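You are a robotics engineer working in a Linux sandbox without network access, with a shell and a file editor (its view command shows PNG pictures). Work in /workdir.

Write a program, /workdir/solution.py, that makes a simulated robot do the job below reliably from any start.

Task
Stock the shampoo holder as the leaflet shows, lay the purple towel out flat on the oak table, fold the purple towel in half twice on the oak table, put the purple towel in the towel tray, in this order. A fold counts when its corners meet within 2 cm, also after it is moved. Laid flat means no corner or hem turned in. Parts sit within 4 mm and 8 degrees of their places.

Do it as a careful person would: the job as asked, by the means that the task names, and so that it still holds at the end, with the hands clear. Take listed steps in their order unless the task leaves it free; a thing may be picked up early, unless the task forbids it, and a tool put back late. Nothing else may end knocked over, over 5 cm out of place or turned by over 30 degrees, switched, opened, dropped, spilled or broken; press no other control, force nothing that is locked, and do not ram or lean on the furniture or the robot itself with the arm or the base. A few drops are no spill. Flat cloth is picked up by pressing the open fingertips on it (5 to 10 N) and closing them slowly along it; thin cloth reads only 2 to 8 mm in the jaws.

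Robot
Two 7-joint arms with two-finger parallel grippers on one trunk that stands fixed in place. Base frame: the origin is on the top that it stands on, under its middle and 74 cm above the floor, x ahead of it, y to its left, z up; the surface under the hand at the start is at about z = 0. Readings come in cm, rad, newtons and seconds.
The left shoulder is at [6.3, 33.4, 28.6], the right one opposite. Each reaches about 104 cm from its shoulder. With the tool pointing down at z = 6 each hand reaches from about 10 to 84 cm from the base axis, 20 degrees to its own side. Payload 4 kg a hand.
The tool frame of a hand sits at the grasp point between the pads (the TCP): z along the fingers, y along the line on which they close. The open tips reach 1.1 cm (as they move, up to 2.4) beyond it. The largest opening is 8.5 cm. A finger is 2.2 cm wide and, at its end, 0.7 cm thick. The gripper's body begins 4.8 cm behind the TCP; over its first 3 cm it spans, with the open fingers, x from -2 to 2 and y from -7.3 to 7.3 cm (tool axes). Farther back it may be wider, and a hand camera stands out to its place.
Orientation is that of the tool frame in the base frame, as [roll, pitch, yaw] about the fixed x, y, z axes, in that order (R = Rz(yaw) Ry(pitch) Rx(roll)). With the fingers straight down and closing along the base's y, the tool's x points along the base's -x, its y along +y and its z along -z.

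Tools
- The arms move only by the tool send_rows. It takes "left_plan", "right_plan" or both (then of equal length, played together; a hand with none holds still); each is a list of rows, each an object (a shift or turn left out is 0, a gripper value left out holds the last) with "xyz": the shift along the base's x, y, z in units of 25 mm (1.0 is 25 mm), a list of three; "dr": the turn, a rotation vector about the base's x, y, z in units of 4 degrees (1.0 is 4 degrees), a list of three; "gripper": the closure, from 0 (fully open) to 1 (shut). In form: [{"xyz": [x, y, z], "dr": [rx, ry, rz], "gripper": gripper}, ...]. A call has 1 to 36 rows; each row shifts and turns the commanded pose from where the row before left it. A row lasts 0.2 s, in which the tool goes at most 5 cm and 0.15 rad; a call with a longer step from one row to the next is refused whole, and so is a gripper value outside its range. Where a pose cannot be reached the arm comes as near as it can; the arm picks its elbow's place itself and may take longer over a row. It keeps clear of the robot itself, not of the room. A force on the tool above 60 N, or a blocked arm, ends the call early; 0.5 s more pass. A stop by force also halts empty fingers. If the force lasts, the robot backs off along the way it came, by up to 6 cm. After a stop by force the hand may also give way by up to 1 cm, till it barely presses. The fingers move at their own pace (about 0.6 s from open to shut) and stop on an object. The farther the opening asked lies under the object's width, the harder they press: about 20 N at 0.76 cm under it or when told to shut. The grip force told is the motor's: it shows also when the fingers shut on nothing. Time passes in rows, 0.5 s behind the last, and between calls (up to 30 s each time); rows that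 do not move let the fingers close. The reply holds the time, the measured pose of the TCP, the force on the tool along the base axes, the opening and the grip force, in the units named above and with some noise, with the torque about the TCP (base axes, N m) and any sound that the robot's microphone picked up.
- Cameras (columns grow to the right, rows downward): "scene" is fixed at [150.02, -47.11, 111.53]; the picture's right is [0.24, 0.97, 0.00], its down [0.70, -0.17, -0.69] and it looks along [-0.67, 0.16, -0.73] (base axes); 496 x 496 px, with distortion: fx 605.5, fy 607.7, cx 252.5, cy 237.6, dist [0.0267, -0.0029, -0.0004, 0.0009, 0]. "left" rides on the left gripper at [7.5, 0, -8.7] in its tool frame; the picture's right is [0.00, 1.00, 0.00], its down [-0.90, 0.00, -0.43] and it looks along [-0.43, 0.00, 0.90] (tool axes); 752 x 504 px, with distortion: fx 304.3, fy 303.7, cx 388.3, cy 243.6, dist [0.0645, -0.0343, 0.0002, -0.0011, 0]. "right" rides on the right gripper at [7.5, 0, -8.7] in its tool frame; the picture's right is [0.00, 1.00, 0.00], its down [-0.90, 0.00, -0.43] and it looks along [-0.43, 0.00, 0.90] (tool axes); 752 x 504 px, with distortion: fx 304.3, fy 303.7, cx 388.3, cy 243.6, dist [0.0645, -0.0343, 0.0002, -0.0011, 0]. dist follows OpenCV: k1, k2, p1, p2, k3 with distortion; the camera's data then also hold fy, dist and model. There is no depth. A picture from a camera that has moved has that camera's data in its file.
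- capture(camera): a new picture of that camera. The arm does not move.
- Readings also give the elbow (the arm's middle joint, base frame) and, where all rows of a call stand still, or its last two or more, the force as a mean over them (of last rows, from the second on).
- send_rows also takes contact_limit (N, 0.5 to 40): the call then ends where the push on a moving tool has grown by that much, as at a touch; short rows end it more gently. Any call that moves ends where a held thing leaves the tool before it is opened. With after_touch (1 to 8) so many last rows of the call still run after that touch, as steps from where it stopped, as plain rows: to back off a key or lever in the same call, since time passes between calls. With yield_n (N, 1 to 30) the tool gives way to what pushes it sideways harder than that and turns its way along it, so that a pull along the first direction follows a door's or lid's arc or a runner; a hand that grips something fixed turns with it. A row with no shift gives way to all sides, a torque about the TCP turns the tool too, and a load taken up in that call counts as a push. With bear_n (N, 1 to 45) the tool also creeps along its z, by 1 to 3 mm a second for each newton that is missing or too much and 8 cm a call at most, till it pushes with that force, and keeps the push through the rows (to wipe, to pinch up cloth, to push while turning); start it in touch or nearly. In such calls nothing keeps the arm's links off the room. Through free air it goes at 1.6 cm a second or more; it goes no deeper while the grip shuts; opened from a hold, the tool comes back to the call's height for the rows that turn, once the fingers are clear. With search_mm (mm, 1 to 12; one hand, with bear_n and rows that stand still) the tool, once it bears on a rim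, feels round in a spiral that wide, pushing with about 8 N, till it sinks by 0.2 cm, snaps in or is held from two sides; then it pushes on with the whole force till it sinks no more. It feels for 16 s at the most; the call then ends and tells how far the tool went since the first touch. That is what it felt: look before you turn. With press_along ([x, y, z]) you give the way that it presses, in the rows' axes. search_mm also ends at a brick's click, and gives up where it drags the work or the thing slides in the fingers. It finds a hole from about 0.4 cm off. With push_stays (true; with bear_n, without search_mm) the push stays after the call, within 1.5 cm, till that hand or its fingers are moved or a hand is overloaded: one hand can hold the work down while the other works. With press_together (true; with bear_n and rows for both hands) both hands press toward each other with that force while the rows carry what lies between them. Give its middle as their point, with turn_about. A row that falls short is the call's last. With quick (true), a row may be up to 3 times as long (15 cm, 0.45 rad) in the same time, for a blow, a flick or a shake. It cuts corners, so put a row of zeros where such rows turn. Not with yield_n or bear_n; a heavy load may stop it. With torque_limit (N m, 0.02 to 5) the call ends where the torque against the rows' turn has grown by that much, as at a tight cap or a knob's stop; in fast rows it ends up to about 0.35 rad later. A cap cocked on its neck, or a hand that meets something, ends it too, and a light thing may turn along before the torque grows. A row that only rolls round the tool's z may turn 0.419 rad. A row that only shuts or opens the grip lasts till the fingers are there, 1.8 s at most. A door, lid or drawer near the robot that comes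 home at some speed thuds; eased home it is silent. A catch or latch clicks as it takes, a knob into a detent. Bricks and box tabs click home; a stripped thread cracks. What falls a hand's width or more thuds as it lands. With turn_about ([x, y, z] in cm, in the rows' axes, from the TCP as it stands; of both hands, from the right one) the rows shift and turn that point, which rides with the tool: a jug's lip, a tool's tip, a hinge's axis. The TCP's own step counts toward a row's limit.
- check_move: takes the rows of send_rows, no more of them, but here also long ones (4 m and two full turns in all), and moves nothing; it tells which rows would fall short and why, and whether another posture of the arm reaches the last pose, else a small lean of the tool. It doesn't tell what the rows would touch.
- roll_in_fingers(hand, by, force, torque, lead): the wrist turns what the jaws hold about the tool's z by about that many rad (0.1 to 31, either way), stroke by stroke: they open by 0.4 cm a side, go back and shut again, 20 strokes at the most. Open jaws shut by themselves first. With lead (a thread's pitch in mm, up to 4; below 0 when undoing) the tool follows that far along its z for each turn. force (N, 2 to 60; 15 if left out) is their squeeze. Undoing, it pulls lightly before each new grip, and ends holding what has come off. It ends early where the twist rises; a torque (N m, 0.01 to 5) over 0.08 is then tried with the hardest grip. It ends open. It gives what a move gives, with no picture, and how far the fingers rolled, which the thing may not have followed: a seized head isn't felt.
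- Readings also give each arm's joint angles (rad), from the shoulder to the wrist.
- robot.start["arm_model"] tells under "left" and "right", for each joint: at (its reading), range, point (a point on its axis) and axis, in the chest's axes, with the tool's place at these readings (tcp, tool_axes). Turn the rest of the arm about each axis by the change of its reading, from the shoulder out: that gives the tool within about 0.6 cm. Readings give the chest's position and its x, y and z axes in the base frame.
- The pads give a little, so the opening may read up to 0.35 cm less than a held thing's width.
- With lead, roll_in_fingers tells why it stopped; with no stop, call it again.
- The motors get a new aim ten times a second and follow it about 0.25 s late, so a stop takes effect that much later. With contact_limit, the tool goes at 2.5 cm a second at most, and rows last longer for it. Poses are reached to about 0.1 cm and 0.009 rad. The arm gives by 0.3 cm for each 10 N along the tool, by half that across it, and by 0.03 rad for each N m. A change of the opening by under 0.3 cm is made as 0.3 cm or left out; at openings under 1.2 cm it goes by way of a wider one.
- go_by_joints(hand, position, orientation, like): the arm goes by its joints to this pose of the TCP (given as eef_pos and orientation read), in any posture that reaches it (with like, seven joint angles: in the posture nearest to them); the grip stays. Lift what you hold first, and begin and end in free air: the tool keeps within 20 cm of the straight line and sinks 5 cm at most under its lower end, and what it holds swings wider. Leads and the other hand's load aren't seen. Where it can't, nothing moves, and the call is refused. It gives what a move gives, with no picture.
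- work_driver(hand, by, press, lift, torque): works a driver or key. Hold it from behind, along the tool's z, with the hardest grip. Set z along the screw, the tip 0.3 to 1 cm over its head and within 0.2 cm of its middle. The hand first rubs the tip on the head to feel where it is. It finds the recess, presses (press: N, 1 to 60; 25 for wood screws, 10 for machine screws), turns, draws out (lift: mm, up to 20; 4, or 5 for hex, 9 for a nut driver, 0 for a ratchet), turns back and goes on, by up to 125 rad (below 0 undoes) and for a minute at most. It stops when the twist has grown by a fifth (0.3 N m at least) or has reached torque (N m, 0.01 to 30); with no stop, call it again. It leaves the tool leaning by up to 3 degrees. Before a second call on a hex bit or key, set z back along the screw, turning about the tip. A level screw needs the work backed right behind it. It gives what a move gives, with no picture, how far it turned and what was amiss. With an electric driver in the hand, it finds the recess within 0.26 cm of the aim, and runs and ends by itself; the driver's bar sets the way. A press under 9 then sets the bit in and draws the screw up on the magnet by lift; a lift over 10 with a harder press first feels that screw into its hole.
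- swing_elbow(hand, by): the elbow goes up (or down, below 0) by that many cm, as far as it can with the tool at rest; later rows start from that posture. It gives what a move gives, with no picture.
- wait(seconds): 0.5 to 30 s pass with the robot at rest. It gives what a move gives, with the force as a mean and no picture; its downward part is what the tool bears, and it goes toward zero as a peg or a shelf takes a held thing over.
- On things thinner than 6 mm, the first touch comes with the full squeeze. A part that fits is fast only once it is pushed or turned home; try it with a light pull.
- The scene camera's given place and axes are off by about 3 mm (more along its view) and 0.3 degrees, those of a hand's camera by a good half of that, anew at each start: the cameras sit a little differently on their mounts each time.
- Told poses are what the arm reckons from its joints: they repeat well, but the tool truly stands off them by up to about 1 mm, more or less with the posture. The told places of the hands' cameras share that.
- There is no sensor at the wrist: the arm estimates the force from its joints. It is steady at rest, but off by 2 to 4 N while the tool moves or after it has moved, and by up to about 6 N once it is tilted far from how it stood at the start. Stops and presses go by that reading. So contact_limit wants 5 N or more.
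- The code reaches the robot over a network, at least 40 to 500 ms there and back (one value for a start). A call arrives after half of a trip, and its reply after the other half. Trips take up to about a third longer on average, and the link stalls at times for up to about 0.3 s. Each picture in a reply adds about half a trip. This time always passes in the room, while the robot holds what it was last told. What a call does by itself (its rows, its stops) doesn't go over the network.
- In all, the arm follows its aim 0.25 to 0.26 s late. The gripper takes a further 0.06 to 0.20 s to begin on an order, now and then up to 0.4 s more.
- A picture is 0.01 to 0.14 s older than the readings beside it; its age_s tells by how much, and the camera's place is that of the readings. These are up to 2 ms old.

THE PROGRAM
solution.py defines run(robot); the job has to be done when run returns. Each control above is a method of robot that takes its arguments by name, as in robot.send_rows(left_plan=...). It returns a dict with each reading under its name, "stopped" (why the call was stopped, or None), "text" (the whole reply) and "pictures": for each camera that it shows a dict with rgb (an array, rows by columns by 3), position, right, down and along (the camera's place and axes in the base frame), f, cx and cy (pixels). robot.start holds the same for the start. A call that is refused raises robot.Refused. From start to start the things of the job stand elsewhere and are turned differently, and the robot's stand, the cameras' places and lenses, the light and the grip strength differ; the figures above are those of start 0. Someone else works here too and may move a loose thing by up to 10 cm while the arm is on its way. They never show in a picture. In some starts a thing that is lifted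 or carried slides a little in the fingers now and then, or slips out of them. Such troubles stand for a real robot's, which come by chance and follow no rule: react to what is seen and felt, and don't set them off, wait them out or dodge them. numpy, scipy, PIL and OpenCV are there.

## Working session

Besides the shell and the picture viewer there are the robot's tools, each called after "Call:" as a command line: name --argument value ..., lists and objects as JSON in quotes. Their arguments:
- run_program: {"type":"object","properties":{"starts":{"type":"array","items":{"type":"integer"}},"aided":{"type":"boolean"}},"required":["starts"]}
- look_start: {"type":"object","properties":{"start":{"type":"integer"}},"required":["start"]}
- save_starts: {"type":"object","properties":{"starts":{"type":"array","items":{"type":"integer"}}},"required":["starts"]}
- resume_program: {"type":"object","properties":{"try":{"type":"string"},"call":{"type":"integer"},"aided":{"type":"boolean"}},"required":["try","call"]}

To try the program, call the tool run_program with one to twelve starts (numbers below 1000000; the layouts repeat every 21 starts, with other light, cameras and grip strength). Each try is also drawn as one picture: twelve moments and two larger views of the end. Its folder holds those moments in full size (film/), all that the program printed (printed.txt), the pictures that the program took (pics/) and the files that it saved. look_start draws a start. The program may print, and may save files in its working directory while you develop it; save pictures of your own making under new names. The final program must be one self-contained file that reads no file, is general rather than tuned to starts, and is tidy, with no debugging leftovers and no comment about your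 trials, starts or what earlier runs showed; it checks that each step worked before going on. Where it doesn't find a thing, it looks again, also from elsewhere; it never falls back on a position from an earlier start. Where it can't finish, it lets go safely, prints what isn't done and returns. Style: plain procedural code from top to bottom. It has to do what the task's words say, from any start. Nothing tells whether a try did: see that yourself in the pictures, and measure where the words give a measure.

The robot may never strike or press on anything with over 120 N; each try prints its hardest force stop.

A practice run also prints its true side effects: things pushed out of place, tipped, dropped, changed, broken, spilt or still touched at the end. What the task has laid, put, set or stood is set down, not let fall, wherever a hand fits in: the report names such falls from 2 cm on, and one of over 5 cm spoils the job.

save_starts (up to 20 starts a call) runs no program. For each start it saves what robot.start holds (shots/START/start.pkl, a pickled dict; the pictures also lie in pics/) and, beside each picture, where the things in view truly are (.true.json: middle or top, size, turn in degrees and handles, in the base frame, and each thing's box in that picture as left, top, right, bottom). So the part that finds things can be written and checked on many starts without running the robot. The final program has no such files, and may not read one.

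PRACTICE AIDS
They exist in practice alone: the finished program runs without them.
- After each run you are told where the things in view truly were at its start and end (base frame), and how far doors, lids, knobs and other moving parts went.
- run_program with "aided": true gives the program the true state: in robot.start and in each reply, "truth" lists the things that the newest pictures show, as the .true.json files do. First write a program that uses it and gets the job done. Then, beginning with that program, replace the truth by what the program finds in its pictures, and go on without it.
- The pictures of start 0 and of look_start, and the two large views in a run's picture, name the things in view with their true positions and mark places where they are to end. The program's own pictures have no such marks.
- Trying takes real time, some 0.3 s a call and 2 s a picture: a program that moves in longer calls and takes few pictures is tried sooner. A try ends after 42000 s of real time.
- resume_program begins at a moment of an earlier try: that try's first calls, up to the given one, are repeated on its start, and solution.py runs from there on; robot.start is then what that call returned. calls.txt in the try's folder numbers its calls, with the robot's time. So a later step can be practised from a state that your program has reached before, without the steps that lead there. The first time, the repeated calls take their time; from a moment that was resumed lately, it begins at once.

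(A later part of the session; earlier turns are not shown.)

```bash
cd /workdir && sed -n 420,800p final.py
```

```text
    x, y, z = np.moveaxis((points - view['position']) @ view['axes'].T, -1, 0)
    x, y = x / np.maximum(z, 1e-3), y / np.maximum(z, 1e-3)
    far = (x * x + y * y > 2.4) | (z < 1)
    x, y = np.where(far, 0, x), np.where(far, 0, y)
    k1, k2, p1, p2, k3 = view['dist']
    r = x * x + y * y
    gain = 1 + r * (k1 + r * (k2 + r * k3))
    column = view['f'] * (x * gain + 2 * p1 * x * y + p2 * (r + 2 * x * x)) + view['cx']
    row = view['fy'] * (y * gain + p1 * (r + 2 * y * y) + 2 * p2 * x * y) + view['cy']
    return np.where(far[..., None], -50.0, np.stack([column, row], -1))


def sample(view, layer, points):
    """A layer's values where the points show in the view, and whether they show there."""
    pixels = np.moveaxis(project(view, points)[..., ::-1], -1, 0)
    return [ndimage.map_coordinates(view[name], pixels, order=order) for name, order in ((layer, 1), ('usable', 0))]


def blank_out(view, points):
    """Marks the convex outline of some points as unusable."""
    local = (points - view['position']) @ view['axes'].T
    pixels = local[:, :2] / np.maximum(local[:, 2:], 0.3) * view['f'] * 1.015 + (view['cx'], view['cy'])
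    cv2.fillConvexPoly(view['usable'], cv2.convexHull(np.clip(pixels, -9999, 9999).astype(np.int32)), 0)


def digest(camera, picture):
    """A picture as a view: the camera's data and one layer, from 0 to 1, for each kind of surface."""
    view = {key: picture[key] for key in ('f', 'cx', 'cy')}
    view.update(camera=camera, fy=picture.get('fy', picture['f']), dist=picture.get('dist', np.zeros(5)),
                axes=np.array([picture[key] for key in ('right', 'down', 'along')], float))
    view['position'] = np.array(picture['position'], float) + state.get(('mount', camera), np.zeros(3)) @ view['axes']
    rgb = cv2.GaussianBlur(np.asarray(picture['rgb'], np.float32), (0, 0), 0.7) + 6
    red, blue = np.log(rgb[..., 0] / rgb[..., 1]), np.log(rgb[..., 2] / rgb[..., 1])
    light = rgb.max(-1)
    wood = (red > 0.05) & (red < 0.5) & (blue < -0.27) & (blue > -0.6) & (light > 90)
    oak_red, oak_blue, oak_light = [np.median(x[wood]) for x in (red, blue, light)] if wood.sum() > 500 else (0.23, -0.38, 190)
    red = red - np.clip(oak_red + 0.6 * oak_blue, -0.05, 0.12)
    hue, saturation = np.degrees(np.arctan2(blue, red)), np.hypot(red, blue)
    for name, (low, high, least) in COLOURS.items():
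        off = abs((hue - (low + high) / 2 + 180) % 360 - 180)
        view[name] = ramp(-off, (low - high) / 2, 8) * ramp(saturation, least, 0.3 * least) * ramp(light, 35, 20)
    view['cloth'] = np.maximum(view['purple'], ramp(-light, -45, 10) * ramp(blue + 0.4 * red, 0.1, 0.2))
    view['dark'] = ramp(-light, -0.55 * oak_light, 0.3 * oak_light) * ramp(-saturation, -0.4, 0.15) * ramp(blue, 0.5 * oak_blue, 0.15)
    view['pale'] = ramp(light, 0.5 * oak_light, 0.2 * oak_light) * ramp(-saturation, -0.18, 0.08)
    view['plate'] = np.minimum(view['dark'] + view['pale'] * ramp(blue, 0.15 * oak_blue, 0.08), 1)
    view['oak'] = (ramp(-blue, -0.62 * oak_blue, 0.08) * ramp(red, 0.0, 0.06) * ramp(light, 0.35 * oak_light, 20)
                   * (1 - view['yellow']) * (1 - view['orange']))
    view['thing'] = 1 - view['oak']
    view['light'], view['rgb'] = light / oak_light, rgb
    view['edge'] = np.sqrt(sum(slope ** 2 for slope in np.gradient(np.sqrt(rgb), axis=(0, 1))).sum(-1))
    view['usable'] = np.ones(light.shape, np.float32)
    if camera in HANDS:
        (position, rotation), width = pose(camera), opening(camera)
        tip = fingertip(width) + 0.2
        finger = [(x * across, y, z) for x in (-1, 1) for across, z, sides in
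                  ((1.3, tip, (width / 2 - 0.2, width / 2 + 1.0)), (1.7, tip - 4, (width / 2 - 0.3, width / 2 + 2.4)),
                   (2.3, -5.5, (1.0, 7.8))) for y in sides]
        palm = [(x, y, z) for x in (-2.3, 2.3) for y in (-9, 9) for z in (-4.7, -9)]
        for corners in (np.array(finger), np.array(finger) * (1, -1, 1), np.array(palm)):
            blank_out(view, position + corners @ rotation.T)
    return view


def without(view, names):
    """The view with the leaflet's print, the holder's rings or some parts left out."""
    view = dict(view, usable=view['usable'].copy())
    for name in names:
        if name == 'leaflet':
            blank_out(view, placed(world[name], leaflet_card()))
        for x, y, _, _, _, radius, top in blocks.get(name, []):
            if radius > 0:
                rim = (x, y) + (radius + 0.15) * direction(np.linspace(0, 2 * np.pi, 16, endpoint=False))
                blank_out(view, np.vstack([at_height(rim, 0.0), at_height(rim, top + 0.2)]))
    return view


def look(camera):
    return digest(camera, call('capture', camera=camera)['pictures'][camera])


def from_above(views, layer, height=0.0):
    """A layer on the map's grid: its mean and its greatest value over the views, and where any of them sees."""
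    values, seen = np.moveaxis([sample(view, layer, at_height(GRID, height)) for view in views], 1, 0)
    return (values * seen).sum(0) / np.maximum(seen.sum(0), 1), (values * seen).max(0), seen.max(0)


def within(place, size, points=GRID):
    """How far each point lies inside a rectangle."""
    offset, axis = points[..., :2] - place[:2], direction(place[2])
    return np.minimum(size[0] / 2 - abs(offset @ axis), size[1] / 2 - abs(offset @ normal(axis)))


def find_rectangle(inside, around, size, border=3.0):
    """The place of the rectangle that best covers one map and is bordered by another, and its score up to 1."""
    side = int(np.hypot(*GRID.shape[:2]))
    core, inner, outer = [tuple(2 * int((extent / 2 + more) / CELL) + 1 for extent in size) for more in (-border, 0, border)]

    def band(image, small, large):
        return (np.prod(large) * cv2.blur(image, large) - np.prod(small) * cv2.blur(image, small)) / (np.prod(large) - np.prod(small))

    best = (-np.inf, None)
    for yaw in np.radians(np.arange(0, 180, 3)):
        axes = np.array([direction(yaw), normal(direction(yaw))]).T
        mapping = np.c_[axes, np.array(GRID.shape[1::-1]) / 2 - axes @ (side / 2, side / 2)]
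        first, second = [cv2.warpAffine(image.astype(np.float32), mapping, (side, side), flags=cv2.WARP_INVERSE_MAP)
                         for image in (inside, around)]
        score = (cv2.blur(first, inner) + band(first, core, inner) + 2 * band(second, inner, outer)) / 4
        _, top, _, cell = cv2.minMaxLoc(score)
        if top > best[0]:
            best = (top, np.r_[GRID[0, 0] + CELL * (mapping @ (*cell, 1)), yaw])
    return best[1], best[0]


def polygon_outline(corners, spacing=1.0):
    """The outline of a flat polygon: from any eye, its points, their tangents and their outward directions."""
    points, tangents = [], []
    for start, end in zip(corners, np.roll(corners, -1, 0)):
        shares = np.linspace(0.08, 0.92, int(length(end - start) / spacing))[:, None]
        points.append(start + shares * (end - start))
        tangents.append(np.tile(unit(end - start), (len(shares), 1)))
    points, tangents = np.concatenate(points), np.concatenate(tangents)
    return lambda eye: (points, tangents, points - corners.mean(0))


def in_sections(points, sections, margin):
    """Which points lie in a stack of cylinders along z, grown by a margin."""
    across, along = length(points[..., :2]), points[..., 2]
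    return np.any([(across < radius + margin) & (along > bottom - margin) & (along < top + margin)
                   for radius, bottom, top in sections], 0)


def round_outline(sections):
    """The outline of such a stack, which depends on the eye."""
    def outline(eye):
        pieces = []
        for radius, bottom, top in sections:
            graze = np.arccos(min(radius / length(eye[:2]), 1.0))
            angles = np.linspace(-np.pi, np.pi, 48, endpoint=False)
            near_end, far_end = (top, bottom) if eye[2] > (top + bottom) / 2 else (bottom, top)
            heights = np.where((abs(angles) < graze) & ((eye[2] > top) | (eye[2] < bottom)), far_end, near_end)
            flank = np.arange(bottom, top, 0.3) if graze > 0.3 else np.zeros(0)
            radial = direction(bearing(eye) + np.r_[angles, [graze] * len(flank), [-graze] * len(flank)])
            points = at_height(radius * radial, np.r_[heights, flank, flank])
            tangents = np.vstack([at_height(normal(radial[:len(angles)]), 0.0), np.tile(UP, (2 * len(flank), 1))])
            pieces.append((points, tangents, points - (top + bottom) / 2 * UP))
        points, tangents, outward = map(np.concatenate, zip(*pieces))
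        rays = eye + (points - eye) * np.linspace(0.5, 1.6, 220)[:, None, None]
        free = ~in_sections(rays, sections, -0.03).any(0)
        return points[free], tangents[free], outward[free]
    return outline


def fit_outline(views, layer, frame, outline, freedoms, coarse, fine):
    """Moves a frame (origin, rotation) till the thing's outline lies where the layer falls off.

    Freedoms are the allowed motions, each a shift and a turn. Returns the frame and the mean fall, up to 1."""
    (origin, rotation), quality = frame, 0.0
    for band in np.geomspace(coarse, fine, 10):
        steps, found = np.linspace(-band, band, 21), []
        for view in views:
            points, tangents, outward = (part @ rotation.T for part in outline((view['position'] - origin) @ rotation))
            across = unit(np.cross(origin + points - view['position'], tangents))
            across *= np.sign((across * outward).sum(1, keepdims=True))
            probes = origin + points + steps[:, None, None] * across
            values, seen = sample(view, layer, probes)
            falls = np.maximum(values[:-2] - values[2:], 0) ** 2 if band > 0.33 else sample(view, 'edge', probes[1:-1])[0] ** 4
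            offsets = steps[1:-1] @ falls / (falls.sum(0) + 1e-12)
            strength = np.maximum(values[:7].mean(0) - values[-7:].mean(0), 0)
            motion = np.c_[across, np.cross(points, across)] @ freedoms.T
            found.append(np.c_[offsets, strength, length(points), motion][seen.min(0) > 0])
        found = np.concatenate(found)
        if len(found) < 10:
            return frame, 0.0
        offsets, strength, motion, change = found[:, 0], found[:, 1], found[:, 3:], np.zeros(len(freedoms))
        damping = 0.02 * np.diag(length(freedoms[:, :3]) ** 2 + (found[:, 2].mean() * length(freedoms[:, 3:])) ** 2)
        for scale in (1.0, 0.5, 0.25, 0.25):
            weights = strength / (1 + ((offsets - motion @ change) / (scale * band)) ** 2) ** 2
            change = np.linalg.solve(motion.T * weights @ motion + damping, motion.T * weights @ offsets)
        twist = change @ freedoms
        origin, rotation = origin + twist[:3], turned(twist[3:]) @ rotation
        quality = max(quality, strength.mean()) if band < 2.2 * fine else 0.0
    return (origin, rotation), quality


def fit_place(views, layer, place, corners, coarse, fine):
    """The same for a flat polygon on a thing that can slide and turn on the table."""
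    frame = at_height(place, 0.0), turned(place[2] * UP)
    outline = polygon_outline(corners, np.ptp(corners[:, 0]) / 40)
    (origin, rotation), quality = fit_outline(views, layer, frame, outline, np.eye(6)[[0, 1, 5]], coarse, fine)
    return np.r_[origin[:2], bearing(rotation[:, 0])], quality


# ---------------------------------------------------------------- finding the things

def note(name, place):
    """Records where a thing stands and the room that it takes."""
    place = world[name] = np.array(place, float)

    def box(centre, size, top):
        return (*placed(place, centre), place[2], size[0] / 2, size[1] / 2, 0, top)

    if name == 'holder':
        blocks[name] = [box((0, 0), HOLDER, PLATE)] + [(*seat(part), 0, 0, 0, *PARTS[part]['ring']) for part in PARTS]
        for part in stocked:
            note_part(part, upright(seat(part), PLATE))
    elif name == 'tray':
        rims = [box((side * (TRAY[0] / 2 - 0.3), 0), (0.6, TRAY[1]), 2.2) for side in (-1, 1)]
        blocks[name] = rims + [box((0, side * (TRAY[1] / 2 - 0.3)), (TRAY[0], 0.6), 2.2) for side in (-1, 1)]
    elif name == 'leaflet':
        fronts = np.linspace(LEAFLET[1] / 2, LEAFLET_TOP[0], 9)[:-1]
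        tops = np.linspace(0, LEAFLET_TOP[1], 9)[1:]
        blocks[name] = [box((0, (front - 6.0) / 2), (LEAFLET[0], front + 6.0), top) for front, top in zip(fronts, tops)]
        blocks[name].append(box((0, 0), LEAFLET, 2.0))


def note_part(name, frame):
    frames[name] = frame
    origin, axis = frame[0], frame[1][:, 2]
    sine = length(axis[:2])
    blocks[name] = [(*(origin + (bottom + top) / 2 * axis)[:2], bearing(axis), sine * (top - bottom) / 2, 0, radius + 0.1,
                     origin[2] + max(bottom * axis[2], top * axis[2]) + sine * radius + 0.3)
                    for radius, bottom, top in PARTS[name]['sections']]


def seat(name):
    return placed(world['holder'], PARTS[name]['seat'])


def upright(place, height=0.0):
    return at_height(place, height), np.eye(3)


def leaflet_card():
    x, foot, (back, top) = LEAFLET[0] / 2, LEAFLET[1] / 2, LEAFLET_TOP
    return np.array([(x, foot, 0), (-x, foot, 0), (-x, back, top), (x, back, top)])


def bare_and_covered(views):
    """Maps of where the table shows, and of where something other than the towel stands on it."""
    on_table = within(world['table'], TABLE) > 0
    bare = from_above(views, 'oak')[1] * on_table
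    return bare, (1 - bare) * on_table * (1 - from_above(views, 'purple')[0])


def find_tray(views):
    bare, covered = bare_and_covered(views)
    tray, score = find_rectangle(covered * from_above(views, 'pale')[0], bare, TRAY)
    if score < 0.55:
        raise Trouble('the tray was not found')
    note('tray', fit_place(views, 'thing', tray, at_height(rectangle(TRAY), 2.2), 2.5, 1.0)[0])


def find_furniture(views):
    """Finds table, tray, leaflet and holder."""
    oak = from_above(views, 'oak')[0]
    table, _ = find_rectangle(oak, 1 - oak, TABLE)
    note('table', fit_place(views[:-1], 'oak', table, at_height(rectangle(TABLE), 0.0), 3.0, 1.0)[0])
    find_tray(views)
    bare, covered = bare_and_covered(views)
    covered = covered * (within(world['tray'], TRAY) < -1)
    leaflet, leaflet_score = find_rectangle(covered, bare, LEAFLET)
    guesses = [(*placed(leaflet, (shift, 0)), leaflet[2] + flip) for shift in (-5, 0, 5) for flip in (0, np.pi)]
    fits = [fit_place(views, 'thing', guess, leaflet_card(), 4.0, 1.2) for guess in guesses]
    leaflet = max(fits, key=lambda fit: fit[1])[0]
    covered = covered * (within(leaflet, LEAFLET) < -1)
    holder, holder_score = find_rectangle(covered * from_above(views, 'dark')[0], bare, HOLDER, 2.0)
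    if min(leaflet_score, holder_score) < 0.55:
        raise Trouble('the leaflet or the holder was not found')
    note('leaflet', leaflet)
    note('holder', fit_place(views, 'dark', holder, at_height(rectangle(HOLDER), PLATE), 1.5, 0.8)[0])


def fit_part(views, name, frame, freedoms, coarse=1.5):
    """Fits a part's frame, at its foot with z along its axis, to the views."""
    views = [dict(without(view, ['leaflet']), own=np.maximum(view[PARTS[name]['colour']], view['pale'])) for view in views]
    return fit_outline(views, 'own', frame, round_outline(PARTS[name]['sections']), freedoms, coarse, 0.2)


def fit_crown(view, name, frame):
    """Where exactly an upright part stands, from a view straight down on it."""
    layer, section = PARTS[name]['crown']
    return fit_outline([view], layer, frame, round_outline([PARTS[name]['sections'][section]]), SLIDE, 0.7, 0.2)


def spot_part(views, name):
    """The place on the table over which the views agree best on a part's colour, and that agreement."""
    part, views = PARTS[name], [without(view, ['leaflet']) for view in views]
    on_table, score = within(world['table'], TABLE) > -2, np.zeros(GRID.shape[:2])
    points = np.array([at_height(GRID[on_table], height) for height in part['coloured']])
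    values, seen = np.moveaxis([sample(view, part['colour'], points) for view in views], 1, 0)
    score[on_table] = (values * seen).sum((0, 1)) / (seen.sum((0, 1)) + 0.5 * len(points))
    score = ndimage.uniform_filter(score, 5)
    return GRID[np.unravel_index(score.argmax(), score.shape)], score.max()


def tour(scatter=0.0):
    """Views of the whole table from both hands and from the fixed camera."""
    views, shift = [], random.normal(0, scatter)
    for hand in ('right', 'left'):
        for azimuth, radius, height, tilt in SURVEY:
            try:
                travel(hand, overhead(hand, azimuth + shift, radius, height, tilt), OPEN)
                views.append(look(hand))
            except Trouble:
                draw_back()
        park(hand)
    return views + [look('scene')]


def survey():
    """Looks the table over, from other places too if need be, and notes where everything stands."""
    for hand in HANDS:
        straighten(hand, overhead(hand, *SURVEY[0]))
    for scatter in (0.0, 0.2, 0.2, 0.3):
        with suppress(Trouble):
            views = tour(scatter)
            find_furniture(views)
            spot_towel(views)
            for name in PARTS:
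                place, score = spot_part(views, name)
                note_part(name, fit_part(views, name, upright(place), SLIDE)[0])
                if score < 0.25:
                    lost.add(name)
            return
    raise Trouble('the things of the job were not all found')


def hand_near(place):
    """The hand that is best placed to look at a place; the other one gets out of the way."""
    away = {hand: length(place[:2] - SHOULDER[hand][:2]) for hand in HANDS}
    hand = min(HANDS, key=lambda hand: abs(away[hand] - 45) + 2 * max(away[hand] - 68, 0) - 8 * (('mount', hand) in state))
    park(other(hand))
    return hand


def viewpoint(hand, target, height, headings=HEADINGS, tilts=(-0.25, -0.45, -0.05, -0.65)):
    """A free pose, near to the present one, with the hand's camera at a height straight above a point."""
    angles = np.array([(heading, tilt) for tilt in tilts for heading in headings])
    rotations = np.array([tool(*pair) for pair in angles])
    positions = at_height(target, height) - rotations @ CAMERA
    gaps = np.minimum(slack(hand, positions, rotations), clearance(hand, (positions, rotations), OPEN) - 2)
    twists = posture(hand, positions, rotations)[4] - posture(hand, *pose(hand))[4]
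    best = np.argmax(3 * np.minimum(gaps, 1.0) - 0.3 * abs(twists) - 2 * abs(angles[:, 1] - tilts[0]))
    return (positions[best], rotations[best]) if gaps[best] > 0 else None


def look_down(hand, target, height, **choices):
    """A view from straight above a point, taken from higher up or nearer by if need be."""
    inward = unit(SHOULDER[hand][:2] - target[:2])
    for shift, rise in ((0, 0), (0, 6), (5, 0), (0, 14), (10, 6), (-8, 10), (20, 14)):
        goal = viewpoint(hand, target[:2] + shift * inward, height + rise, **choices)
        if goal is not None:
            travel(hand, goal, OPEN)
            return look(hand)
    raise Trouble('no viewpoint is within reach')


def look_around(hand, target, radius, height, count):
    """Views from points on a circle above a place, as far as they can be reached."""
    views = []
    for angle in (np.arange(count) + random.random()) * 2 * np.pi / count:
        with suppress(Trouble):
            views.append(look_down(hand, target[:2] + radius * direction(angle), height))
    if len(views) < 2:
        raise Trouble('no viewpoint is within reach')
    return views


def look_over(target, across):
    """A view from high above a point, with the picture's short side along a given direction if that can be reached."""
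    hand, headings = hand_near(target), across + np.array([0, 0.15, -0.15]) + np.array([[0], [np.pi]])
    for choices in (dict(headings=headings.ravel(), tilts=(-0.17, -0.3, 0.0)), {}):
        with suppress(Trouble):
            return look_down(hand, target, 43, **choices)
    park(hand)
    return look_down(other(hand), target, 43)


# ---------------------------------------------------------------- stocking the holder

def fit_holder(view, place):
```

```bash
cd /workdir && sed -n 800,1160p final.py
```

```text
def fit_holder(view, place):
    """The holder's place in a view, and the contrast, up to 1, along the worse pair of its edges."""
    view, corners = without(view, ['leaflet', 'holder'] + list(PARTS)), at_height(rectangle(HOLDER), PLATE)
    place = fit_place([view], 'plate', place, corners, 1.5, 0.18)[0]
    points, tangents, _ = polygon_outline(corners, 0.4)(None)
    outward = at_height(-normal(tangents), 0.0)
    (inner, seen), (outer, also) = [sample(view, 'plate', placed(place, points + step * outward)) for step in (-0.3, 0.3)]
    weights = abs(tangents[:, :2]).T * seen * also
    return place, (weights @ (inner - outer) / (weights.sum(1) + 1)).min()


def locate_holder(hand):
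    """Notes exactly where the holder stands, and returns a view from straight above it."""
    for least in (0.58, 0.3, 0.3, 0.3, 0.3):
        before = world['holder']
        view = look_down(hand, before, 29)
        place, quality = fit_holder(view, before)
        if quality < least:
            views = look_around(hand, before, 12, 38, 3)
            nearby = length(GRID - before[:2]) < 25
            place = find_rectangle(from_above(views, 'dark', PLATE)[1] * nearby, from_above(views, 'oak')[1] * nearby, HOLDER, 2.0)[0]
            place[2] = before[2] + wrap(2 * (place[2] - before[2])) / 2
        note('holder', place)
        if quality >= least and length(place[:2] - before[:2]) < 2:
            return view
    raise Trouble('the holder was not found')


def calibrate(hand):
    """Looks at the holder from four sides, to learn how the camera sits and which way round the holder is."""
    locate_holder(hand)
    views, rows, seen = [], [np.eye(5)[2:] * 0.1], [np.zeros(3)]
    outline = polygon_outline(at_height(rectangle(HOLDER), PLATE), 0.4)
    for turn, tilt in ((0.9, -0.05), (2.4, -0.45), (3.9, -0.05), (5.4, -0.45)):
        headings = bearing(world['holder'][:2] - SHOULDER[hand][:2]) + turn + np.arange(-0.45, 0.5, 0.15)
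        view = look_down(hand, world['holder'], 29, headings=headings, tilts=(tilt, -0.25, -0.5 - tilt))
        place, quality = fit_holder(view, world['holder'])
        if quality > 0.3 and length(place[:2] - world['holder'][:2]) < 1:
            frame = at_height(place, 0.0), turned(place[2] * UP)
            view = without(view, ['leaflet'] + list(PARTS))
            seen.append(fit_outline([without(view, ['holder'])], 'plate', frame, outline, np.eye(6)[:3], 0.3, 0.18)[0][0])
            rows.append(np.c_[np.eye(3)[:, :2], -view['axes'].T])
            views.append((view, place))
    if len(views) < 3:
        raise Trouble('the holder was not seen well')
    solution = np.linalg.lstsq(np.vstack(rows), np.concatenate(seen), rcond=None)[0]
    state['mount', hand] = solution[2:]
    label = np.array([(x, y, PLATE) for x in np.linspace(-1.4, 1.4, 20) for y in (-6.55, -6.35, -6.15)])
    light = [sum(np.prod(sample(view, 'light', placed(place + (0, 0, flip), label)), 0).mean() for view, place in views)
             for flip in (0, np.pi)]
    note('holder', (*solution[:2], world['holder'][2] + np.pi * np.argmax(light)))


def in_seat(name, frame):
    return frame[1][2, 2] > 0.995 and length(frame[0] - at_height(seat(name), PLATE)) < 0.5


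def fit_loose_part(views, name, place):
    """The frame of a part near a place that may stand, lean or lie, and how well it fits."""
    part, views = PARTS[name], [without(view, ['leaflet']) for view in views]

    def agreement(points):
        values, seen = np.moveaxis([sample(view, part['colour'], points) for view in views], 1, 0)
        return (values * seen).sum(0) / np.maximum(seen.sum(0), 2)

    points = np.concatenate([at_height(GRID[length(GRID - place) < 12], height) for height in np.arange(0.5, 11)])
    votes = agreement(points)
    centre, fits = points[votes >= 0.85 * votes.max()].mean(0), []
    for azimuth, lean in [(0, 0)] + [(azimuth, lean) for lean in (0.5, 1.1, 1.6, 2.2, 2.9) for azimuth in HEADINGS[::2]]:
        rotation = turned(azimuth * UP) @ turned((0, lean, 0))
        start = centre - np.mean(part['coloured']) * rotation[:, 2], rotation
        freedoms = np.vstack([np.eye(6)[:3], np.c_[np.zeros((2, 3)), rotation.T[:2]]])
        (origin, rotation), quality = fit_part(views, name, start, freedoms, 2.0)
        lowest = min(origin[2] + end * rotation[2, 2] - radius * length(rotation[:2, 2]) for radius, *ends in part['sections'] for end in ends)
        afloat = max(-lowest, lowest - (3.0 if within(world['holder'], HOLDER, origin) > -4 else 0.8), 0)
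        colour = agreement(origin + np.outer(part['coloured'], rotation[:, 2])).mean()
        fits.append((quality + 0.5 * colour - 0.2 * afloat + 0.15 * (rotation[2, 2] > 0.99), origin, rotation))
    score, origin, rotation = max(fits, key=lambda fit: fit[0])
    if rotation[2, 2] < 0.99:
        return (origin, rotation), score
    gaps = {thing: length(origin[:2] - seat(thing)) for thing in PARTS}
    levels = [0.0] if within(world['holder'], HOLDER, origin) < -1 else [PARTS[thing]['ring'][1] for thing in PARTS if gaps[thing] < 6]
    levels = [PLATE] if gaps[name] < 0.7 else levels + [PLATE] * (min(gaps.values()) < 1.2 or not levels)
    return fit_part(views, name, upright(origin, min(levels, key=lambda level: abs(level - origin[2]))), SLIDE, 0.6)[0], score


def search_part(name):
    """Finds a part that has been moved or has fallen: first near to where it was, then on the whole table."""
    for wide in (False, True, True):
        views = tour(0.15) if wide else [look_down(hand_near(frames[name][0]), frames[name][0], 36)]
        place, score = spot_part(views, name)
        if score > 0.12:
            frame, score = fit_loose_part(look_around(hand_near(place), place, 11, 28, 4), name, place)
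            if score > 0.7:
                note_part(name, frame)
                (stocked.add if in_seat(name, frame) else stocked.discard)(name)
                lost.discard(name)
                return
    raise Trouble(f'the {name} was not found')


def locate_part(hand, name):
    """Notes exactly where an upright part is."""
    for _ in range(3):
        origin = frames[name][0]
        view = look_down(hand, origin, origin[2] + PARTS[name]['sections'][-1][2] + 17)
        frame, quality = fit_crown(view, name, fit_part([view], name, frames[name], SLIDE)[0])
        if quality < 0.55:
            break
        note_part(name, frame)
        if length(frame[0] - origin) < 1.5:
            return
    if state['setbacks'] < 2:
        raise Trouble(f'the {name} was not seen where it was')


def grip_position(name, frame, rotation):
    """Where the TCP is when the pads hold a part, with the fingertips off the table."""
    width, height = PARTS[name]['grip']
    position = frame[0] + height * frame[1][:, 2] - (fingertip(width) - 1.1) * rotation[..., 2]
    lowest = np.max([at_tip(0.15 * UP, rotation, width + gap)[..., 2] for gap in (0, finger_gap())], 0)
    return at_height(position, np.maximum(position[..., 2], lowest))


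def rise_to_clear(name):
    """How far above its grip the hand must be for the fingertips to clear a part."""
    return max(PARTS[name]['sections'][-1][2] - PARTS[name]['grip'][1], 2.0) + 3.0


def finger_gap():
    """How much wider than a part the fingers open to take it; less once roomier ways have failed."""
    return 2.4 if state['setbacks'] < 2 else 1.3


def grip_room(hand, name, frame, rotations, gap):
    """How roomy each way of holding a part is, on the straight way down to it; below 0 it does not work."""
    positions = np.array([grip_position(name, frame, rotations) + rise * UP for rise in range(0, 11, 2)])
    path = positions, np.broadcast_to(rotations, (6, *rotations.shape))
    free = clearance(hand, path, PARTS[name]['grip'][0] + gap, ignore=[name, 'towel'], alone=True).min(0)
    reach, least = slack(hand, *path).min(0), 0.1 - 0.2 * min(state['setbacks'], 7)
    return np.minimum(free - least, 3.0) + np.minimum(reach, 4.0) / 2 - 20 * (np.maximum(least - free, 0) + np.maximum(-reach, 0))


def lies(name):
    return frames[name][1][2, 2] < np.cos(0.9)


def frame_to_grip(name):
    """A part's frame; for one that lies, a frame that leans by just as much as the hand is to turn it."""
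    (origin, rotation), height = frames[name], PARTS[name]['grip'][1]
    if not lies(name):
        return frames[name]
    lean = min(np.arccos(max(rotation[2, 2], -1)) - PARTS[name]['settles'], 1.55)
    pads = np.maximum(origin + height * rotation[:, 2], (-np.inf, -np.inf, 1.9))
    rotation = turned(bearing(rotation[:, 2]) * UP) @ turned((0, lean, 0))
    return pads - height * rotation[:, 2], rotation


def holder_hands():
    """The hands that can look at the holder from all sides, the best placed one first."""
    away = {hand: length(world['holder'][:2] - SHOULDER[hand][:2]) - 15 * (('mount', hand) in state) for hand in HANDS}
    return [hand for hand in sorted(HANDS, key=away.get) if away[hand] <= max(min(away.values()), 68)]


def plan_part(name, hands):
    """How to stand a part in its seat, or else on a bare place: (hand, rotation to take, target, rotation to put), or None."""
    frame = frame_to_grip(name)
    axis = frame[1][:, 2]
    lean, tilts = np.arccos(np.clip(axis[2], -1, 1)), np.arange(-1.5, 1.51 if lies(name) else 0.8, 0.15)
    takes = puts = np.array([[tool(heading, tilt) for heading in HEADINGS] for tilt in tilts])
    if lean > 0:
        takes = np.array([[tool(bearing(axis), tilt - lean), tool(bearing(axis) + np.pi, tilt + lean)] for tilt in tilts])
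    take_room = {hand: grip_room(hand, name, frame, takes, finger_gap()) for hand in hands}
    toward_seat = [] if lies(name) else [at_height(seat(name), PLATE)] + free_spots(name, seat(name))
    for target in toward_seat + free_spots(name, frame[0]):
        plans = []
        for hand in [hand for hand in hands if target[2] == 0 or hand in holder_hands()]:
            for k in np.flatnonzero(take_room[hand].max(1) > 0):
                put_room = grip_room(hand, name, upright(target, target[2]), puts[k], 1.6)
                score = take_room[hand][k].max() + put_room.max() - 3 * abs(tilts[k]) + 3 * (('mount', hand) in state)
                if put_room.max() > 0:
                    plans.append((score + random.normal(0, min(state['setbacks'], 2)), hand,
                                  takes[k, take_room[hand][k].argmax()], target, puts[k, put_room.argmax()]))
        if plans:
            best = max(plans, key=lambda plan: plan[0])
            return best[1:]
    return None


def free_spots(name, near):
    """Some bare places on the table with room for a part and the hand, the nearest first."""
    cells = at_height(GRID[::8, ::8].reshape(-1, 2), 0.0)
    boxes = stand_boxes() + [box for thing in blocks if thing != name for box in blocks[thing]]
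    free = (within(world['table'], TABLE, cells) > 9) & (box_distance(cells, boxes) > 8) & (within(world['tray'], TRAY, cells) < 0)
    return sorted(cells[free], key=lambda cell: length(cell[:2] - near[:2]))[:40:4]


def view_in_hand(hand):
    """A view of the hand's camera, in the tool frame."""
    view, (position, rotation) = look(hand), pose(hand)
    return dict(view, position=(view['position'] - position) @ rotation, axes=view['axes'] @ rotation)


def follow_slide(name, held, before, after):
    """The frame of a held part after it may have slid, from matching its looks in two views."""
    origin, rotation = held
    rays = np.stack(np.meshgrid(np.arange(-0.3, 0.3, 0.01), np.arange(-0.3, 0.6, 0.01), 1.0), -1).reshape(-1, 3) @ before['axes']
    depths = np.arange(6.0, 22.0, 0.1)
    inside = in_sections((before['position'] - origin + depths[:, None, None] * rays) @ rotation, PARTS[name]['sections'], 0.15)
    skin = (before['position'] + depths[inside.argmax(0), None] * rays)[inside.any(0)]
    skin = skin[sample(before, 'edge', skin)[1] > 0]
    pads = origin + PARTS[name]['grip'][1] * rotation[:, 2]

    def moved(points, change):
        return pads + (change[0], 0, change[1]) + (points - pads) @ turned((0, change[2] / 4, 0)).T

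    def pattern(view, points):
        values = np.array([sample(view, layer, points)[0] for layer in ('edges', 'colour')])
        return unit(values - values.mean(1, keepdims=True))

    def mismatch(change):
        return 0.05 * length(change) - (wanted * pattern(after, moved(skin, change))).sum()

    change = np.zeros(3)
    for blur in (6.0, 3.0, 1.5):
        for view in (before, after):
            view['edges'] = cv2.GaussianBlur(np.sqrt(view['edge']), (0, 0), blur)
            view['colour'] = cv2.GaussianBlur(view[PARTS[name]['colour']], (0, 0), blur)
        wanted, simplex = pattern(before, skin), change + np.eye(4)[:, 1:] * blur / 8
        change = optimize.minimize(mismatch, change, method='Nelder-Mead',
                                   options=dict(initial_simplex=simplex, xatol=0.02, fatol=0.001)).x
    if length(change) < 0.35 or mismatch(np.zeros(3)) - mismatch(change) < 0.4:
        return held
    return moved(origin, change), turned((0, change[2] / 4, 0)) @ rotation


def pick_part(hand, name, frame, rotation):
    """Grips a part and lifts it a little; returns its frame in the tool frame and a view of it there."""
    width = PARTS[name]['grip'][0]
    position = grip_position(name, frame, rotation)
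    travel(hand, (position + rise_to_clear(name) * UP, rotation), width + finger_gap())
    seen, quality = fit_part([look(hand)], name, frames[name], SLIDE, 1.0)
    if quality < 0.3 or length(seen[0] - frames[name][0]) > 0.7:
        raise Trouble(f'the {name} is no longer where it was')
    arrived = move({hand: [(position, rotation)]}, 0.5, contact_limit=8)
    if not arrived and length(pose(hand)[0] - position) > 1.0 * lies(name):
        raise Trouble(f'the fingers met something on the way down to the {name}')
    set_opening([hand], width - 0.9)
    if abs(opening(hand) - width + 0.1) > 0.45:
        raise Trouble(f'the {name} is not in the fingers')
    position, rotation = pose(hand)
    held = (frame[0] - position) @ rotation, rotation.T @ frame[1]
    held[0][1] = -PARTS[name]['grip'][1] * held[1][1, 2]
    view = view_in_hand(hand)
    if not move({hand: [(position + 4 * UP, rotation)]}, 1.5):
        raise Trouble(f'the {name} slipped')
    return held, view


def standing(held, foot, rotation):
    """The pose, near to a rotation, in which a held part stands upright on a point."""
    axis = rotation @ held[1][:, 2]
    rotation = turned(np.cross(axis, UP)) @ rotation
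    return foot - rotation @ held[0], rotation


def part_load(name, held):
    return np.array([(*(held[0] + height * held[1][:, 2]), 0, radius) for radius, bottom, top in PARTS[name]['sections']
                     for height in np.arange(bottom + radius / 2, top + radius / 2, 1.5)])


def bring_part(hand, name, held, view, target, rotation):
    """Carries a held part over a point and lowers it till it touches; returns its frame in the hand."""
    load = part_load(name, held)
    low, high = (standing(held, at_height(target, height), rotation) for height in (5.0, 14.0))
    try:
        travel(hand, low, load=load, ignore=[name], step=2.5)
    except Trouble:
        if not holds(hand, name):
            raise
        travel(hand, high, load=load, ignore=[name], step=2.5)
        move({hand: [low]}, 1.5)
    held = follow_slide(name, held, view, view_in_hand(hand))
    if holds(hand, name) and move({hand: [standing(held, at_height(target, 4.0), rotation)]}, 1.0):
        move({hand: [standing(held, target - 0.7 * UP, rotation)]}, 0.25, contact_limit=6)
    if not holds(hand, name):
        raise Trouble(f'the {name} slipped')
    return held


def holds(hand, name):
    return abs(opening(hand) - PARTS[name]['grip'][0] + 0.1) < 0.5


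def release_part(hand, name):
    set_opening([hand], PARTS[name]['grip'][0] + 1.6)
    position, rotation = pose(hand)
    move({hand: [(position + rise_to_clear(name) * UP, rotation)]}, 2.0)


def plan_shift(name):
    """How to lay a lying part on a bare place with its top toward the arm: (hand, frame and rotation to take, pose to put)."""
    (origin, rotation), height, best = frames[name], PARTS[name]['grip'][1], (0.0,)
    axis = rotation[:, 2]
    leans = np.array(list(itertools.product((0, np.pi), np.arange(-1.05, 1.1, 0.15), np.arange(-2, 3) * 0.25)))
    takes = np.array([tool(bearing(axis) + flip, tilt, roll) for flip, tilt, roll in leans])
    for hand, slide in itertools.product(HANDS, np.linspace(0, PARTS[name]['leeway'], 3)):
        frame = origin - slide * axis, rotation
        take_room = grip_room(hand, name, frame, takes, finger_gap())
        take_room = np.where(take_room > 0, take_room - abs(leans) @ (0, 1, 4), -np.inf)
        take = takes[take_room.argmax()]
        for spot in free_spots(name, SHOULDER[hand] + (50, 0, 0))[:5] if np.isfinite(take_room.max()) else []:
            for astray in np.arange(-2, 4) * np.pi / 3:
                spin = turned((bearing(SHOULDER[hand] - spot) + astray - bearing(axis)) * UP)
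                laid = spot + 1.9 * UP - height * spin @ axis, spin @ rotation
                put_room = grip_room(hand, name, laid, spin @ take, 1.6)
                score = 10 + take_room.max() + min(put_room, 3) - 2 * abs(astray) - 0.3 * slide
                score += random.normal(0, min(state['setbacks'], 4) / 4)
                if put_room > 0 and score > best[0]:
                    best = score, hand, frame, take, (grip_position(name, laid, spin @ take), spin @ take)
    if len(best) == 1:
        raise Trouble(f'there is no room to take the {name}')
    return best[1:]


def shift_part(name):
    """Moves a part that cannot be stood up where it lies."""
    hand, frame, take, (position, rotation) = plan_shift(name)
    park(other(hand))
    held = pick_part(hand, name, frame, take)[0]
    travel(hand, (position + 6 * UP, rotation), load=part_load(name, held), ignore=[name], step=2.5)
    move({hand: [(position - 0.5 * UP, rotation)]}, 0.4, contact_limit=6)
    release_part(hand, name)
    note_part(name, (position + rotation @ held[0], rotation @ held[1]))
    lost.add(name)


def stock_part(hand, name):
    """Takes a part to its seat; one that lies or is awkward to hold is stood on a bare place instead."""
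    park(other(hand))
    if frames[name][1][2, 2] == 1:
        locate_part(hand, name)
    plan = plan_part(name, [hand])
    if plan is None and lies(name):
        return shift_part(name)
    if plan is None:
        raise Trouble(f'there is no room to take the {name}')
    _, take, target, put = plan
    held, view = pick_part(hand, name, frame_to_grip(name), take)
    now = bring_part(hand, name, held, view, target, put)

    def sunk():
        return (pose(hand)[0] + pose(hand)[1] @ now[0])[2] < (PLATE + PARTS[name]['ring'][1]) / 2

    if target[2] > 0 and not sunk():
        call('send_rows', **{hand + '_plan': [{}] * 3}, bear_n=8, search_mm=7, press_along=[0, 0, -1])
        if not sunk():
            move({hand: [(pose(hand)[0] + 3 * UP, pose(hand)[1])]}, 1.0)
            target = max(free_spots(name, target), key=lambda spot: grip_room(hand, name, upright(spot), put, 1.6))
            bring_part(hand, name, held, view, target, put)
    release_part(hand, name)
```

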